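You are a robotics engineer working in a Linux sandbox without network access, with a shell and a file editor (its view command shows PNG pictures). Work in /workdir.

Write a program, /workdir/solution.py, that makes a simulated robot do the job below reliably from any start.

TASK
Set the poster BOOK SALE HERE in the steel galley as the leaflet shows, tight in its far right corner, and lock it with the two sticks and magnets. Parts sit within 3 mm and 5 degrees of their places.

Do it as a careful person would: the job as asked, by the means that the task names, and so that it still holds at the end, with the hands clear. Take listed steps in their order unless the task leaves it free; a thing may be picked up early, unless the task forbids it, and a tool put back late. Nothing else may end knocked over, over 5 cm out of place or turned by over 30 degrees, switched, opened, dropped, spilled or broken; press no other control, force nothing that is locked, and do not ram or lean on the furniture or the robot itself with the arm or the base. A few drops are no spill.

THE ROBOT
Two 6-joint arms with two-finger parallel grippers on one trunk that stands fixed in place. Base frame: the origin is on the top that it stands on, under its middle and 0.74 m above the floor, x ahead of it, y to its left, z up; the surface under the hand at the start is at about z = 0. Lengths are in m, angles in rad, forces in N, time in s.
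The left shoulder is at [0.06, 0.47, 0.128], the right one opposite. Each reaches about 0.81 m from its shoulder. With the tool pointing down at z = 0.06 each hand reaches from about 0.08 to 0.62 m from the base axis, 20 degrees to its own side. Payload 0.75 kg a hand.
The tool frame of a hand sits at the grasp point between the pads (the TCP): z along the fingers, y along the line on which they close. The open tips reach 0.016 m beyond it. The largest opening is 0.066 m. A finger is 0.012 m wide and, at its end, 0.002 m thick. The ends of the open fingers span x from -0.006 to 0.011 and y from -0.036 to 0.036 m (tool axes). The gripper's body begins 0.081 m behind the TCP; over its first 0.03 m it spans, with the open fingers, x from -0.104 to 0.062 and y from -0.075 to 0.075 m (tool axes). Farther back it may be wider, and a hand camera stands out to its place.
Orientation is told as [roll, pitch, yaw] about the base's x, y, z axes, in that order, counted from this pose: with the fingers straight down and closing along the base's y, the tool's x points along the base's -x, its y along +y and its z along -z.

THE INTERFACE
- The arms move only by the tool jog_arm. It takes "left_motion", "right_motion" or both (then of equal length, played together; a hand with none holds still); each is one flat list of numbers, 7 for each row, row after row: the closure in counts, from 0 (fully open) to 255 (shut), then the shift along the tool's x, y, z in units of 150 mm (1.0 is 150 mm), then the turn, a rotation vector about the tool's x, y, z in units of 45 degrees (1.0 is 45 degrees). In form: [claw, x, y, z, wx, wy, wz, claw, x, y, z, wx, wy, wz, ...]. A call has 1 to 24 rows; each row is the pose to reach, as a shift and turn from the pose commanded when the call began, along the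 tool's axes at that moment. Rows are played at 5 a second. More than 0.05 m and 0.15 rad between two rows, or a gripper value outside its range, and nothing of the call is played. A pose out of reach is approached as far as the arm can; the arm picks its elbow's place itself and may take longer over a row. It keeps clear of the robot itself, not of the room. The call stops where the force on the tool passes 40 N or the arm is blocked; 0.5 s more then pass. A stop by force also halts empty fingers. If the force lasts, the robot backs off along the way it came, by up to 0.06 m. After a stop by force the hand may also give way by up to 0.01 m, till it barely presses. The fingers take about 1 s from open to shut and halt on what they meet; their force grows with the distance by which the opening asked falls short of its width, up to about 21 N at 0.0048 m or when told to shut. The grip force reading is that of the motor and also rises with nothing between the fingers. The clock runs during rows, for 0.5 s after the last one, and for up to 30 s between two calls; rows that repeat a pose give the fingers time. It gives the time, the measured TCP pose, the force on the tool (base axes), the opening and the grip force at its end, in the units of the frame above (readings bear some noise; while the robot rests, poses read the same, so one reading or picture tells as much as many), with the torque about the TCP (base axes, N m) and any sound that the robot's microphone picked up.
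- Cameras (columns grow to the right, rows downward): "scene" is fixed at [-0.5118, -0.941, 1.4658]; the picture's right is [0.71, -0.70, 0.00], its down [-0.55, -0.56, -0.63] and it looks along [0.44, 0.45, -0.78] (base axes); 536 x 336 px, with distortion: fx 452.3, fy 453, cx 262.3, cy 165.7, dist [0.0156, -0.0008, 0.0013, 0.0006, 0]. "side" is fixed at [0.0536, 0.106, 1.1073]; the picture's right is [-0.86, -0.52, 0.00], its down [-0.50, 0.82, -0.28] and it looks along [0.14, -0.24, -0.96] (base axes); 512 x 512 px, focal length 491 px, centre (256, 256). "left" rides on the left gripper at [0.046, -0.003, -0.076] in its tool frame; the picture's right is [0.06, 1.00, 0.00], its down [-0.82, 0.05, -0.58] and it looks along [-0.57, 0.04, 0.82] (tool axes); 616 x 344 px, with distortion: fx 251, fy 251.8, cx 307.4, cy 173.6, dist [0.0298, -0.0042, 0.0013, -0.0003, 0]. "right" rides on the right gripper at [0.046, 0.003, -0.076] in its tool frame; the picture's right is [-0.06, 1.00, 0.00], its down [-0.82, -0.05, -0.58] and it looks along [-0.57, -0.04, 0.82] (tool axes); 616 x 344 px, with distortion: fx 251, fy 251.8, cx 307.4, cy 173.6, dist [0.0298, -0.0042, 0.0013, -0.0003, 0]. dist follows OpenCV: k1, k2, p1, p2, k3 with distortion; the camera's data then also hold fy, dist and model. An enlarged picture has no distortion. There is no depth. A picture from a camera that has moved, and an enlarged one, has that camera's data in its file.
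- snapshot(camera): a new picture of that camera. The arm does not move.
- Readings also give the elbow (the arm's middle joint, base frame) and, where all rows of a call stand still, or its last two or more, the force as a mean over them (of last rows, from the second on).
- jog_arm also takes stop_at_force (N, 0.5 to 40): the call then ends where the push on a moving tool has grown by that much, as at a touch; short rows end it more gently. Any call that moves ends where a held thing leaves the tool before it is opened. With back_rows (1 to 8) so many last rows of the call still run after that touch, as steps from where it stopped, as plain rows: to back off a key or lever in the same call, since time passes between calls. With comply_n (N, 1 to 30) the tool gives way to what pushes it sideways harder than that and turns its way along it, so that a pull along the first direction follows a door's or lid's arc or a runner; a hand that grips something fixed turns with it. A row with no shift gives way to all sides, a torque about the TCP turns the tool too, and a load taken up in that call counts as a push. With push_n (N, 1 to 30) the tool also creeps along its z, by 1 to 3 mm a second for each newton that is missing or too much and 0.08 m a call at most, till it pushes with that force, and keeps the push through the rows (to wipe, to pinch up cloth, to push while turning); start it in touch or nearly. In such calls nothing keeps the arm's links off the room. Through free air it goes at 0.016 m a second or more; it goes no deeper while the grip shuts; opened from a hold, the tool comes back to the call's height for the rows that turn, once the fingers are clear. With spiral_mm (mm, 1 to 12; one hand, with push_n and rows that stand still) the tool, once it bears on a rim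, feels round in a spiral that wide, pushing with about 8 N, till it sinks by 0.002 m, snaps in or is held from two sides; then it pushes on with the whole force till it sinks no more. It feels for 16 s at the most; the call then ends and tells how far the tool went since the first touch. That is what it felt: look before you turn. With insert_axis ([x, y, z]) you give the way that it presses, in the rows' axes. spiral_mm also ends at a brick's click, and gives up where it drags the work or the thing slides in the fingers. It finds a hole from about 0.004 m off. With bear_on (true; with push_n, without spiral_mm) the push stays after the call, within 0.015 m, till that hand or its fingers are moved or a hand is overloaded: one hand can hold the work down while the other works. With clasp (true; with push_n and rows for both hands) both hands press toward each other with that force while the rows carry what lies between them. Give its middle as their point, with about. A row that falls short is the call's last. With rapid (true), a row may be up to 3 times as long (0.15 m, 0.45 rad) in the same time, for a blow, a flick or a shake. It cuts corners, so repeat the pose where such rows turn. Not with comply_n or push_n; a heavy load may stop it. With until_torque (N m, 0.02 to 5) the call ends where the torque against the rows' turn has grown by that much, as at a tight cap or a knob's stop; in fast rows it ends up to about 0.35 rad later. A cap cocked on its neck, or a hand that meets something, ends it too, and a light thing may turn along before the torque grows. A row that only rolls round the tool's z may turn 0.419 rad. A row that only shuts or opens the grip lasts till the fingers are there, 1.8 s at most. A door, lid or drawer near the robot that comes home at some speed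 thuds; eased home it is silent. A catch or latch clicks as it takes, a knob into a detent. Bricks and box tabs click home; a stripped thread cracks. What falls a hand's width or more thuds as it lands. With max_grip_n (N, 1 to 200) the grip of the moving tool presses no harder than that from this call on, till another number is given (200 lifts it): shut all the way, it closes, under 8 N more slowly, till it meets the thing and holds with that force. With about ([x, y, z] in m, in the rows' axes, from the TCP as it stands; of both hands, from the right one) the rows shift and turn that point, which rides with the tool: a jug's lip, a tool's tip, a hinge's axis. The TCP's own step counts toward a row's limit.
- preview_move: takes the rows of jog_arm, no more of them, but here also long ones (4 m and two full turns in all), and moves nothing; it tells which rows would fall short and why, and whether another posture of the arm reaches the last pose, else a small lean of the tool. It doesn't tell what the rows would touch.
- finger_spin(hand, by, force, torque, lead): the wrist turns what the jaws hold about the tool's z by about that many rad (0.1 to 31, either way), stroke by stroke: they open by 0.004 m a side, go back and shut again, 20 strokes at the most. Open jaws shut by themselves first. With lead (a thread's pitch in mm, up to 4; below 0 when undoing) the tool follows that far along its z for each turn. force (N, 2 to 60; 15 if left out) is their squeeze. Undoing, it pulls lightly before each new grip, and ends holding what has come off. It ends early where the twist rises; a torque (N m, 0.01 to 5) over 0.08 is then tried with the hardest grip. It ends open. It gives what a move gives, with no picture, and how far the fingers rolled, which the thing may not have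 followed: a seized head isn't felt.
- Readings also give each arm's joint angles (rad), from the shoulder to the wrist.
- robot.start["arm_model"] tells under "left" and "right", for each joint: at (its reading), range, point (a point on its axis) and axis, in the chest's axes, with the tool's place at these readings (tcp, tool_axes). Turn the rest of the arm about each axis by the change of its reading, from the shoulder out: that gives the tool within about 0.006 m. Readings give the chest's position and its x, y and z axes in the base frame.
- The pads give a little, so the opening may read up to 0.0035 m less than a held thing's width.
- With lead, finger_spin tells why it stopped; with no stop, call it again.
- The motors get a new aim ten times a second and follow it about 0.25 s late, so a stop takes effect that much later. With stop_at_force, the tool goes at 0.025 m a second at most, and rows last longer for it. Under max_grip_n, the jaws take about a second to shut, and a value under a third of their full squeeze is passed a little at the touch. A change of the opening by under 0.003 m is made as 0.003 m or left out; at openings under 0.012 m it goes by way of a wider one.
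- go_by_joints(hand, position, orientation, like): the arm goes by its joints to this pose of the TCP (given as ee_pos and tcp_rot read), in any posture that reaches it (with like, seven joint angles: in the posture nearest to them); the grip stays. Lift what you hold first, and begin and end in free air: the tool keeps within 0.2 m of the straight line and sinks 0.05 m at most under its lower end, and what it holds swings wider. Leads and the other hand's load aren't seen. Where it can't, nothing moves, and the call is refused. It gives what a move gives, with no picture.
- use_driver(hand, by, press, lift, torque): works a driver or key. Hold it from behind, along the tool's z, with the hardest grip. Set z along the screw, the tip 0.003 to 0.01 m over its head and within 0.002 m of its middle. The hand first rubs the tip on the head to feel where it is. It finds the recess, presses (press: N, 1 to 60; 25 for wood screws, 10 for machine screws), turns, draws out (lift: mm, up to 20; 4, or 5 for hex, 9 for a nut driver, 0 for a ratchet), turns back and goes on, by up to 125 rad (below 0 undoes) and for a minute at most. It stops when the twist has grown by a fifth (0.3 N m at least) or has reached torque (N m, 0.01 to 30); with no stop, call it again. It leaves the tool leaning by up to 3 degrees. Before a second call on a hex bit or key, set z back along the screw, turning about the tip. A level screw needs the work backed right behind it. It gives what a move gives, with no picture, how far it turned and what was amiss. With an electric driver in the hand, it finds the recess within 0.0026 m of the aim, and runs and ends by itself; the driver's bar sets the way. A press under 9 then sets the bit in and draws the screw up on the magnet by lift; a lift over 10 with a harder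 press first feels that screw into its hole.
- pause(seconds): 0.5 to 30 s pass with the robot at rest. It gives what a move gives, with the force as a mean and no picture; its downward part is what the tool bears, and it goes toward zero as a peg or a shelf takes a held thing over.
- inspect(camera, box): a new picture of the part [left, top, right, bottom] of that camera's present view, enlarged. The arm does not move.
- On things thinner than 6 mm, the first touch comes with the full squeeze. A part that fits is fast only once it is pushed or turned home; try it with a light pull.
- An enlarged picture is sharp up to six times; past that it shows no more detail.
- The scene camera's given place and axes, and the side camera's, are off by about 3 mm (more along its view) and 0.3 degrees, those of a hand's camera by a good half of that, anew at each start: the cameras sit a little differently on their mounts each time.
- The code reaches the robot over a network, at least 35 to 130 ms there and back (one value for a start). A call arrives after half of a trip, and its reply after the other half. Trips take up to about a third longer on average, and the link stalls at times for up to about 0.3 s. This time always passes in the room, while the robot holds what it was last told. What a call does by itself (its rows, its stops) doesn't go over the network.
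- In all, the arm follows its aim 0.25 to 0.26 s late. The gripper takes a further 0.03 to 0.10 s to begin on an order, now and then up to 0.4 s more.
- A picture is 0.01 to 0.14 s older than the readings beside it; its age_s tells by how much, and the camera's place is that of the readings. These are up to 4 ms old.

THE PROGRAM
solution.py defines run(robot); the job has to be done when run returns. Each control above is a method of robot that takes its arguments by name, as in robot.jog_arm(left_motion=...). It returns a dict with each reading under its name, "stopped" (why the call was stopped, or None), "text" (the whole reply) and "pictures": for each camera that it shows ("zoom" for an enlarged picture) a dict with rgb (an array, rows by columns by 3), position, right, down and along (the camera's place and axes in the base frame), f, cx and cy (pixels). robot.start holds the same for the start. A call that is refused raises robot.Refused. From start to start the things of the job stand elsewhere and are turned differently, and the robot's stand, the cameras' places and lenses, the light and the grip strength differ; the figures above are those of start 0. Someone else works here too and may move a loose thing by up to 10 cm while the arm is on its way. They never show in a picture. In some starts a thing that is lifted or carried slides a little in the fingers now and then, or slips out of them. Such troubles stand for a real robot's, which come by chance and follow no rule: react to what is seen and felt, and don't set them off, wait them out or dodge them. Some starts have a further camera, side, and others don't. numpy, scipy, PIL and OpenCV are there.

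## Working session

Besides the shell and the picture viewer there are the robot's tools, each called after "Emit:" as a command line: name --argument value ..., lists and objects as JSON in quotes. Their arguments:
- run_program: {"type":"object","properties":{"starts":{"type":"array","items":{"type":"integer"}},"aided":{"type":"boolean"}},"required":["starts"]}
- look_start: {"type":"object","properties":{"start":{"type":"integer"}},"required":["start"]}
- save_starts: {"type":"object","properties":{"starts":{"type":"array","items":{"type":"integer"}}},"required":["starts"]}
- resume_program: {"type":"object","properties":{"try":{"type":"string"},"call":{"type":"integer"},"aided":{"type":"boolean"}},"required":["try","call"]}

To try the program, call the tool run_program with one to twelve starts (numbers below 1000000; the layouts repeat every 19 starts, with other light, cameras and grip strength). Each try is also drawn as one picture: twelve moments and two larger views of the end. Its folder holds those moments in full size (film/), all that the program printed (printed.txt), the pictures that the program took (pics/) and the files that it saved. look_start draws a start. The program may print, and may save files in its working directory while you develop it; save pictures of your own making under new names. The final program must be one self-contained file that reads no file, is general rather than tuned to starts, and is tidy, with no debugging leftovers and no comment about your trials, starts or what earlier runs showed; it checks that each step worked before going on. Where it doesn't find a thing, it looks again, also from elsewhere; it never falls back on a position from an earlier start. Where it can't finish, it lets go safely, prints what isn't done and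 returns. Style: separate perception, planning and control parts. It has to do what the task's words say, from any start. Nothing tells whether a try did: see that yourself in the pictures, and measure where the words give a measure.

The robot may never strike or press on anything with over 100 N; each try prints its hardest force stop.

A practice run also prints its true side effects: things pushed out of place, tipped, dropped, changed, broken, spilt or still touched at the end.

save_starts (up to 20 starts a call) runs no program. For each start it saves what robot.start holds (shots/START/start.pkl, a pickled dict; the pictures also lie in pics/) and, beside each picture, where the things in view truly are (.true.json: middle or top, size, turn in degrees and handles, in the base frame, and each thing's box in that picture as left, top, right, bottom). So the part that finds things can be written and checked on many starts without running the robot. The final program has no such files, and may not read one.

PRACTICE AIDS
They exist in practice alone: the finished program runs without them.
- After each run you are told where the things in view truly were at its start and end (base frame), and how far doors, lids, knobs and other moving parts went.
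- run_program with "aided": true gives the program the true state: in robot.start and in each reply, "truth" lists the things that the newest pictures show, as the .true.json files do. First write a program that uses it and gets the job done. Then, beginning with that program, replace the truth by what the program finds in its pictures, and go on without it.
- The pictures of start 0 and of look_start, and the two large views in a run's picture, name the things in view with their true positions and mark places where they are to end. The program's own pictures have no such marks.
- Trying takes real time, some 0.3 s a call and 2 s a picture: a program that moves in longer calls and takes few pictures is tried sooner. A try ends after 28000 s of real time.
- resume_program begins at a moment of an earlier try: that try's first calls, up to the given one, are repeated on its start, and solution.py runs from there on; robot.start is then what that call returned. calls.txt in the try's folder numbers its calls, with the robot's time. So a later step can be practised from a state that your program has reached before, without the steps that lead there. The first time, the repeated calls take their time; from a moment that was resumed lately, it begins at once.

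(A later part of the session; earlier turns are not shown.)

```bash
cd /workdir; ls -la . src runs; wc -l src/*
```

```text
.:
total 156
drwxr-xr-x  8 agent agent  4096 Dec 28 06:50 .
drwxr-xr-x 22 root  root   4096 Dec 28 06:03 ..
-rw-r--r--  1 agent agent  2570 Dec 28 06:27 base.py
-rw-r--r--  1 agent agent  3886 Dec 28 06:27 collect.py
-rw-r--r--  1 agent agent  1437 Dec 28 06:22 dev1.py
-rw-r--r--  1 agent agent  1747 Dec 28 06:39 dev10.py
-rw-r--r--  1 agent agent   981 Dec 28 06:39 dev11.py
-rw-r--r--  1 agent agent   589 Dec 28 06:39 dev12.py
-rw-r--r--  1 agent agent   358 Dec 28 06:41 dev13.py
-rw-r--r--  1 agent agent   347 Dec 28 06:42 dev14.py
-rw-r--r--  1 agent agent  1323 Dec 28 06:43 dev15.py
-rw-r--r--  1 agent agent  3412 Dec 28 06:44 dev16.py
-rw-r--r--  1 agent agent   630 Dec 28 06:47 dev17.py
-rw-r--r--  1 agent agent   959 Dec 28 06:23 dev2.py
-rw-r--r--  1 agent agent   796 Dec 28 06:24 dev3.py
-rw-r--r--  1 agent agent  1707 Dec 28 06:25 dev4.py
-rw-r--r--  1 agent agent  2461 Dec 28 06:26 dev5.py
-rw-r--r--  1 agent agent   724 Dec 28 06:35 dev6.py
-rw-r--r--  1 agent agent  2479 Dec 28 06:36 dev7.py
-rw-r--r--  1 agent agent  1147 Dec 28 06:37 dev8.py
-rw-r--r--  1 agent agent   550 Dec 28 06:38 dev9.py
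-rw-r--r--  1 agent agent   618 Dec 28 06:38 dev9b.py
-rw-r--r--  1 agent agent  3043 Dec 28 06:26 glyphs.py
-rw-r--r--  1 agent agent  1327 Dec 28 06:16 kin.py
drwxr-xr-x  2 agent agent  4096 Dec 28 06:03 pics
drwxr-xr-x 16 agent agent  4096 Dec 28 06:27 runs
-rw-r--r--  1 agent agent  6000 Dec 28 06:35 shapes.py
drwxr-xr-x 21 agent agent  4096 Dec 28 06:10 shots
-rw-r--r--  1 agent agent  4268 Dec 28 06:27 solution.py
drwxr-xr-x  2 agent agent  4096 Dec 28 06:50 src
drwxr-xr-x  3 agent agent  4096 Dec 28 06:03 start0
drwxr-xr-x  2 agent agent  4096 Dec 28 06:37 tmp
-rw-r--r--  1 agent agent   598 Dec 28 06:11 tools.py
-rw-r--r--  1 agent agent 10570 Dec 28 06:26 vis.py

runs:
total 64
drwxr-xr-x 16 agent agent 4096 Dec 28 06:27 .
drwxr-xr-x  8 agent agent 4096 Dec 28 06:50 ..
drwxr-xr-x  4 agent agent 4096 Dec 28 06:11 002_start5
drwxr-xr-x  4 agent agent 4096 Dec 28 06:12 003_start5
drwxr-xr-x  4 agent agent 4096 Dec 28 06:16 004_start1
drwxr-xr-x  4 agent agent 4096 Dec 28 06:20 005_start0
drwxr-xr-x  4 agent agent 4096 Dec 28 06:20 005_start1
drwxr-xr-x  4 agent agent 4096 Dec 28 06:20 005_start2
drwxr-xr-x  4 agent agent 4096 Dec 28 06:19 005_start3
drwxr-xr-x  4 agent agent 4096 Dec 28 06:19 005_start4
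drwxr-xr-x  4 agent agent 4096 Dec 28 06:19 005_start5
drwxr-xr-x  4 agent agent 4096 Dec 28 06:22 006_start10
drwxr-xr-x  4 agent agent 4096 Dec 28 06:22 006_start14
drwxr-xr-x  4 agent agent 4096 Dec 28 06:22 006_start9
drwxr-xr-x  4 agent agent 4096 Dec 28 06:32 007_start10
drwxr-xr-x  4 agent agent 4096 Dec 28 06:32 007_start14

src:
total 56
drwxr-xr-x 2 agent agent  4096 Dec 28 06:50 .
drwxr-xr-x 8 agent agent  4096 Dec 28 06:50 ..
-rw-r--r-- 1 agent agent  6257 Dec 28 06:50 1_geometry.py
-rw-r--r-- 1 agent agent  3606 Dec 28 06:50 2_glyphs.py
-rw-r--r-- 1 agent agent  5797 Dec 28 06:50 3_shapes.py
-rw-r--r-- 1 agent agent 24809 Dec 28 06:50 4_vision.py
  181 src/1_geometry.py
   44 src/2_glyphs.py
  122 src/3_shapes.py
  458 src/4_vision.py
  805 total
```

```bash
cd /workdir; cat src/1_geometry.py; cat src/3_shapes.py; head -c 1200 src/2_glyphs.py
```

```text
"""Sets the poster BOOK SALE HERE in the galley and locks it with the sticks and magnets.

Perception fits models of the galley and the parts to the hand cameras' pictures. Planning picks
grasps, routes and pushes. Control drives the soft arms. The job ties them together: it looks, does
the first step of the leaflet that is not yet right, and looks again.

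Poses are 4 x 4 matrices in the base frame; lengths are in m, tables of sizes in mm.
"""
import itertools
from dataclasses import dataclass
from types import SimpleNamespace

import cv2
import numpy as np
from scipy.linalg import block_diag
from scipy.spatial.transform import Rotation

cv2.setNumThreads(1)

# ======================================================================================
# Geometry
# ======================================================================================

MM = 1e-3
DEG = np.pi / 180
EX, EY, EZ = np.eye(3)
TOOL_DOWN = np.diag([-1.0, 1.0, -1.0])
norm = np.linalg.norm


def expm(w):
    return cv2.Rodrigues(np.asarray(w, float))[0]


def logm(R):
    return Rotation.from_matrix(R).as_rotvec()


def unit(v):
    return v / np.maximum(norm(v, axis=-1, keepdims=True), 1e-12)


def orthonormal(R):
    u, _, v = np.linalg.svd(R)
    return u @ v


def frame(R=np.eye(3), p=(0, 0, 0)):
    T = np.eye(4)
    T[:3, :3], T[:3, 3] = R, p
    return T


def planar(p, yaw):
    return frame(expm(yaw * EZ), p)


def inv(T):
    return frame(T[:3, :3].T, -T[:3, :3].T @ T[:3, 3])


def apply(T, points):
    return np.asarray(points) @ T[:3, :3].T + T[:3, 3]


def shifted(T, shift):
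    return frame(T[:3, :3], T[:3, 3] + shift)


def moved(T, change):
    """T shifted by change[:3] and turned about its own origin by change[3:]."""
    return frame(expm(change[3:]) @ T[:3, :3], T[:3, 3] + change[:3])


def offset(A, B):
    """The change that moves B onto A."""
    return np.r_[A[:3, 3] - B[:3, 3], logm(A[:3, :3] @ B[:3, :3].T)]


def yaw_of(T):
    return np.arctan2(T[1, 0] - T[0, 1], T[0, 0] + T[1, 1])


def tilt_of(T):
    return np.arccos(np.clip(T[2, 2], -1, 1))


def turn_about(axis, a, b):
    """The angle about the axis that turns a toward b."""
    return np.arctan2(np.linalg.det([axis, a, b]), a @ b - (a @ axis) * (b @ axis))


def spread(xy, z, tilt, yaw):
    """Covariance of a pose, from standard deviations in mm and degrees."""
    return np.diag(np.array([xy * MM, xy * MM, z * MM, tilt * DEG, tilt * DEG, yaw * DEG]) ** 2)


def box_corners(box):
    return np.array(list(itertools.product(*np.transpose(box))))


def box_surface(box, step):
    ticks = [np.linspace(lo, hi, int(np.ceil((hi - lo) / step)) + 1) for lo, hi in np.transpose(box)]
    points = np.array(list(itertools.product(*ticks)))
    return points[((points == box[0]) | (points == box[1])).any(1)]


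class ArmModel:
    """An arm's kinematics, with what has been learnt of how its true pose differs from its readings."""

    JOINTS = [0, 1, 3, 4, 5, 6]

    def __init__(self, hand, start):
        model = start["arm_model"][hand]
        chest = frame(orthonormal(np.transpose(start["chest axes"])), start["chest position"])
        self.hand = hand
        self.side = 1 if hand == "left" else -1
        self.zero = np.array(model["at"])[self.JOINTS]
        self.limits = np.array(model["range"])[self.JOINTS]
        self.points = apply(chest, np.array(model["point"])[self.JOINTS])
        self.axes = unit(np.array(model["axis"])[self.JOINTS]) @ chest[:3, :3].T
        self.tool = chest @ frame(orthonormal(np.transpose(model["tool_axes"])), model["tcp"])
        self.wrist = apply(inv(self.tool), self.points[4])
        self.shoulder = self.points[1]
        self.errors = np.zeros(12)  # of each joint's reading: offsets, then gains
        self.local_fix = np.eye(4)  # what the latest picture added to that
        self.read_mount = self.mount = None  # the camera in the tool frame: as given, as measured

    def chain(self, q):
        """The tool's pose, and each joint's axis and a point on it."""
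        T, axes, points = np.eye(4), [], []
        for axis, point, angle in zip(self.axes, self.points, q - self.zero):
            axes.append(T[:3, :3] @ axis)
            points.append(apply(T, point))
            R = expm(axis * angle)
            T = T @ frame(R, point - R @ point)
        return T @ self.tool, np.array(axes), np.array(points)

    def pose(self, q):
        return self.chain(q)[0]

    def jacobian(self, q, point):
        _, axes, points = self.chain(q)
        return np.vstack([np.cross(axes, point - points).T, axes.T])

    def stretch(self, T):
        return norm(apply(T, self.wrist) - self.shoulder)

    def solve(self, T):
        """Joint angles for a pose, elbow up and wrist bent down; None if it is too far."""
        a, p = self.axes, self.points
        upper, fore = p[1] - p[2], p[4] - p[2]
        target = apply(T, self.wrist) - p[1]
        cosine = (upper @ upper + fore @ fore - target @ target) / (2 * norm(upper) * norm(fore))
        if abs(cosine) >= 1:
            return None
        d = np.zeros(6)
        d[0] = turn_about(a[0], p[4] - p[1], target)
        bend = turn_about(a[2], upper, fore)
        d[2] = np.sign(bend) * np.arccos(cosine) - bend
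        waist, elbow = expm(a[0] * d[0]), expm(a[2] * d[2])
        d[1] = turn_about(a[1], elbow @ fore - upper, waist.T @ target)
        rest = (waist @ expm(a[1] * d[1]) @ elbow).T @ T[:3, :3] @ self.tool[:3, :3].T
        d[4] = np.arccos(np.clip(a[3] @ rest @ a[5], -1, 1)) - turn_about(a[4], a[3], a[5])
        pitch = expm(a[4] * d[4])
        d[3] = turn_about(a[3], pitch @ a[5], rest @ a[5])
        d[5] = turn_about(a[5], a[4], (expm(a[3] * d[3]) @ pitch).T @ rest @ a[4])
        return (self.zero + d + np.pi) % (2 * np.pi) - np.pi

    def true_angles(self, q):
        return q + self.errors[:6] + self.errors[6:] * (q - self.zero)

    def true_pose(self, q):
        return self.local_fix @ self.pose(self.true_angles(q))

    def readings_for(self, T):
        """The joint readings at which the tool truly is at T, or None."""
        q = self.solve(inv(self.local_fix) @ T)
        if q is None:
            return None
        return self.zero + (q - self.zero - self.errors[:6]) / (1 + self.errors[6:])

# Materials, and their shares of red, green and blue.
TABLE, BOARD, WOOD, INK, STEEL, BLUE, YELLOW, RED, BROWN = range(9)
CHROMA = np.array([[.394, .342, .264], [.280, .383, .337], [.435, .350, .215], [.333, .333, .334], [.318, .331, .351],
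                   [.200, .311, .489], [.468, .396, .136], [.660, .170, .170], [.510, .290, .200]])


def glyph_rings(letter):
    return [np.array([p.split(",") for p in ring.split()], float) for ring in GLYPHS[letter].split("/")]


class Shape:
    """A rigid thing made of boxes, with sample points along its edges.

    An edge sample is a point, the edge's direction and the normals of the two faces that meet there.
    """

    def __init__(self, material, boxes, letter=None, has_edge=lambda point, axis: True):
        self.material, self.letter = material, letter
        self.boxes = self.solids = np.array(boxes, float) * MM
        edges = [e for box in self.boxes for e in self._box_edges(box) if has_edge(e[0] / MM, e[1])]
        relief = []
        if letter:
            top = self.boxes[0, 1, 2]
            relief = [e for ring in glyph_rings(letter) for e in self._relief_edges(ring * MM, top, top + 3 * MM)]
            self.solids = self.boxes + [[0, 0, 0], [0, 0, 3 * MM]]
        self.edges = np.array(edges + relief)
        self.is_ink = np.arange(len(self.edges)) >= len(edges)
        self.corners = np.vstack([box_corners(box) for box in self.solids])
        self.size = np.ptp(self.corners, axis=0)
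        self.is_bar = len(boxes) == 1 and 0.1 < self.size[0] < 0.2

    @staticmethod
    def _box_edges(box):
        for a in range(3):
            b, c = (a + 1) % 3, (a + 2) % 3
            count = max(2, int((box[1, a] - box[0, a]) / (3 * MM)))
            count = min(count, 12 + count // 3)
            for i, j, share in itertools.product((0, 1), (0, 1), (np.arange(count) + 0.8) / (count + 0.6)):
                point = box[0] + share * (box[1] - box[0])
                point[b], point[c] = box[i, b], box[j, c]
                yield point, np.eye(3)[a], (2 * i - 1) * np.eye(3)[b], (2 * j - 1) * np.eye(3)[c]

    @staticmethod
    def _relief_edges(ring, foot, top):
        ring = np.vstack([ring, ring[:1]])
        run = np.r_[0, np.cumsum(norm(np.diff(ring, axis=0), axis=1))]

        def at(s):
            return np.array([np.interp(s % run[-1], run, ring[:, 0]), np.interp(s % run[-1], run, ring[:, 1]), 0])

        for s in np.arange(MM, run[-1], 2 * MM):
            along = at(s + MM) - at(s - MM)
            if norm(along) > 1.93 * MM:
                outward = np.cross(unit(along), EZ)
                yield at(s) + foot * EZ, unit(along), -EZ, outward
                yield at(s) + top * EZ, unit(along), EZ, outward


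def bar(material, length, width, height):
    half = np.array([length, width, height]) / 2
    return Shape(material, [(-half, half)])


# Parts have their origin in their middle and z up; a letter's top is toward y, and the fingers close along y.
SHAPES = {letter: Shape(WOOD, [((-15, -21, -11.5), (15, 21, 8.5))], letter) for letter in GLYPHS}
SHAPES["strip"] = bar(BROWN, 120, 8, 16)
SHAPES["side stick"] = bar(BLUE, 140, 20, 16)
SHAPES["foot stick"] = bar(YELLOW, 118, 20, 16)
SHAPES["magnet"] = Shape(RED, [((-20, -11, -12.5), (20, 11, -2)), ((-15, -4, -2), (15, 4, 14))])
SHAPES["magnet"].solids = SHAPES["magnet"].solids - [[[0, 0, 1.5 * MM], [0, 0, 0]], np.zeros((2, 3))]

# The galley has its origin on its floor in the far right corner, the board in the middle of its top.
WIDTH, DEPTH, WALL, WALL_HEIGHT = 190, 212, 4, 16
BOARD_Z, FLOOR_Z = 9 * MM, 11 * MM


def galley_has_edge(point, axis):
    if point[2] > 0.1:
        return True
    return point[2] > -0.1 and axis[2] == 0 and point[0] < 0.1 and -0.1 < point[1] < WIDTH + 0.1


GALLEY = Shape(STEEL, [((0, -WALL, 0), (WALL, WIDTH + WALL, WALL_HEIGHT)), ((-DEPTH, -WALL, 0), (0, 0, WALL_HEIGHT)),
                       ((-DEPTH, WIDTH, 0), (0, WIDTH + WALL, WALL_HEIGHT)),
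                       ((-DEPTH, -WALL, -2), (WALL, WIDTH + WALL, 0))], has_edge=galley_has_edge)
CHOCKS = Shape(BROWN, [((x, y, -2), (x + dx, y + dy, 6)) for x, y, dx, dy in (
    (WALL, -WALL - 8, 8, 34), (WALL, WIDTH + WALL - 26, 8, 34), (WALL - 26, -WALL - 8, 26, 8),
    (WALL - 26, WIDTH + WALL, 26, 8), (-DEPTH - 8, -WALL - 8, 8, 34), (-DEPTH - 8, WIDTH + WALL - 26, 8, 34),
    (-DEPTH, -WALL - 8, 26, 8), (-DEPTH, WIDTH + WALL, 26, 8))])
BOARD_SHAPE = Shape(BOARD, [((-150, -418, -1), (150, 418, 0))], has_edge=lambda point, axis: point[2] > -0.1)
BOARD_FROM_GALLEY = frame(p=np.array([-81, WIDTH / 2, -2]) * MM)

# The hand, in the tool frame. A finger is three convex pieces, with y counted outward from its pad.
FULL_GAP = 66 * MM
FINGERTIP = np.array([3.3, 0, 16]) * MM
FINGER_SECTIONS = [((-1.7, 8.4), (0, 1.6), 16), ((-18.6, 21), (4.3, 23.5), -33), ((-23, 22.5), (5, 24.5), -39),
                   ((-27, 30), (5.5, 25.5), -47), ((-27, 30), (6, 26), -55), ((-20, 22), (6, 26), -62),
                   ((-20, 22), (6, 26), -73)]
FINGER_RINGS = np.array([[(x, y, z) for x in xs for y in ys] for xs, ys, z in FINGER_SECTIONS]) * MM
HAND_BOXES = np.array([((-25, -75, -111), (31, 75, -73)), ((-110, -28, -160), (0, 28, -81)),
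                       ((30, -14, -100), (62, 14, -66)), ((-45, -45, -220), (45, 45, -111))]) * MM


def on_both_fingers(points, gap):
    return [(points + gap / 2 * EY) * [1, side, 1] for side in (1, -1)]


class Body:
    """A shape at a pose; cov is that pose's covariance."""

    def __init__(self, kind, T, cov=None, shape=None):
        self.kind, self.T, self.cov = kind, T, cov
        self.shape = shape or SHAPES[kind]
        self.score = 0.0

    @property
    def centre(self):
        return self.T[:3, 3]

    def corners(self):
        return apply(self.T, self.shape.corners)


# ======================================================================================
# Models of the things and of the hand
# ======================================================================================

# The raised letters seen from above, mirrored as type is: outline, then holes, as x,y in mm.
GLYPHS = {
    "A": "-7.4,-18.4 -5.0,-9.2 4.9,-9.2 7.3,-18.4 12.4,-18.4 2.9,18.4 -3.1,18.4 -12.4,-18.4 / -3.5,-3.0 "
         "-0.1,11.0 3.4,-3.0",
    "B": "-8.6,-16.4 -6.2,-17.6 -3.2,-18.4 7.0,-18.4 11.4,-18.2 12.2,-18.0 12.4,-3.8 12.2,18.2 9.8,18.4 "
         "0.8,18.4 -3.8,18.0 -7.4,16.6 -9.4,14.4 -10.6,10.8 -10.4,6.6 -9.4,4.0 -7.0,1.4 -7.0,0.8 -9.2,-0.6 "
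         "-10.8,-2.2 -12.2,-5.8 -12.4,-9.0 -12.0,-11.0 -11.0,-13.6 / -4.2,5.0 -5.0,6.8 -5.0,9.2 -4.4,11.0 "
         "-3.4,12.0 -0.2,13.0 5.6,12.8 6.2,12.2 6.6,11.0 6.6,4.2 6.0,3.6 -1.0,3.6 -2.6,4.0 / -6.4,-9.6 "
         "-6.8,-6.6 -5.8,-4.2 -4.8,-3.0 -2.2,-2.0 5.0,-2.2 6.4,-3.6 6.8,-8.2 6.6,-12.2 6.4,-12.6 3.4,-13.0 "
         "-2.6,-12.8 -5.2,-11.6",
    "E": "12.4,-18.4 12.4,18.4 -11.4,18.4 -11.4,12.6 6.1,12.6 6.1,3.1 -10.1,3.1 -10.1,-2.6 6.1,-2.6 6.1,-12.6 "
         "-12.3,-12.6 -12.3,-18.4",
    "F": "12.3,18.4
```

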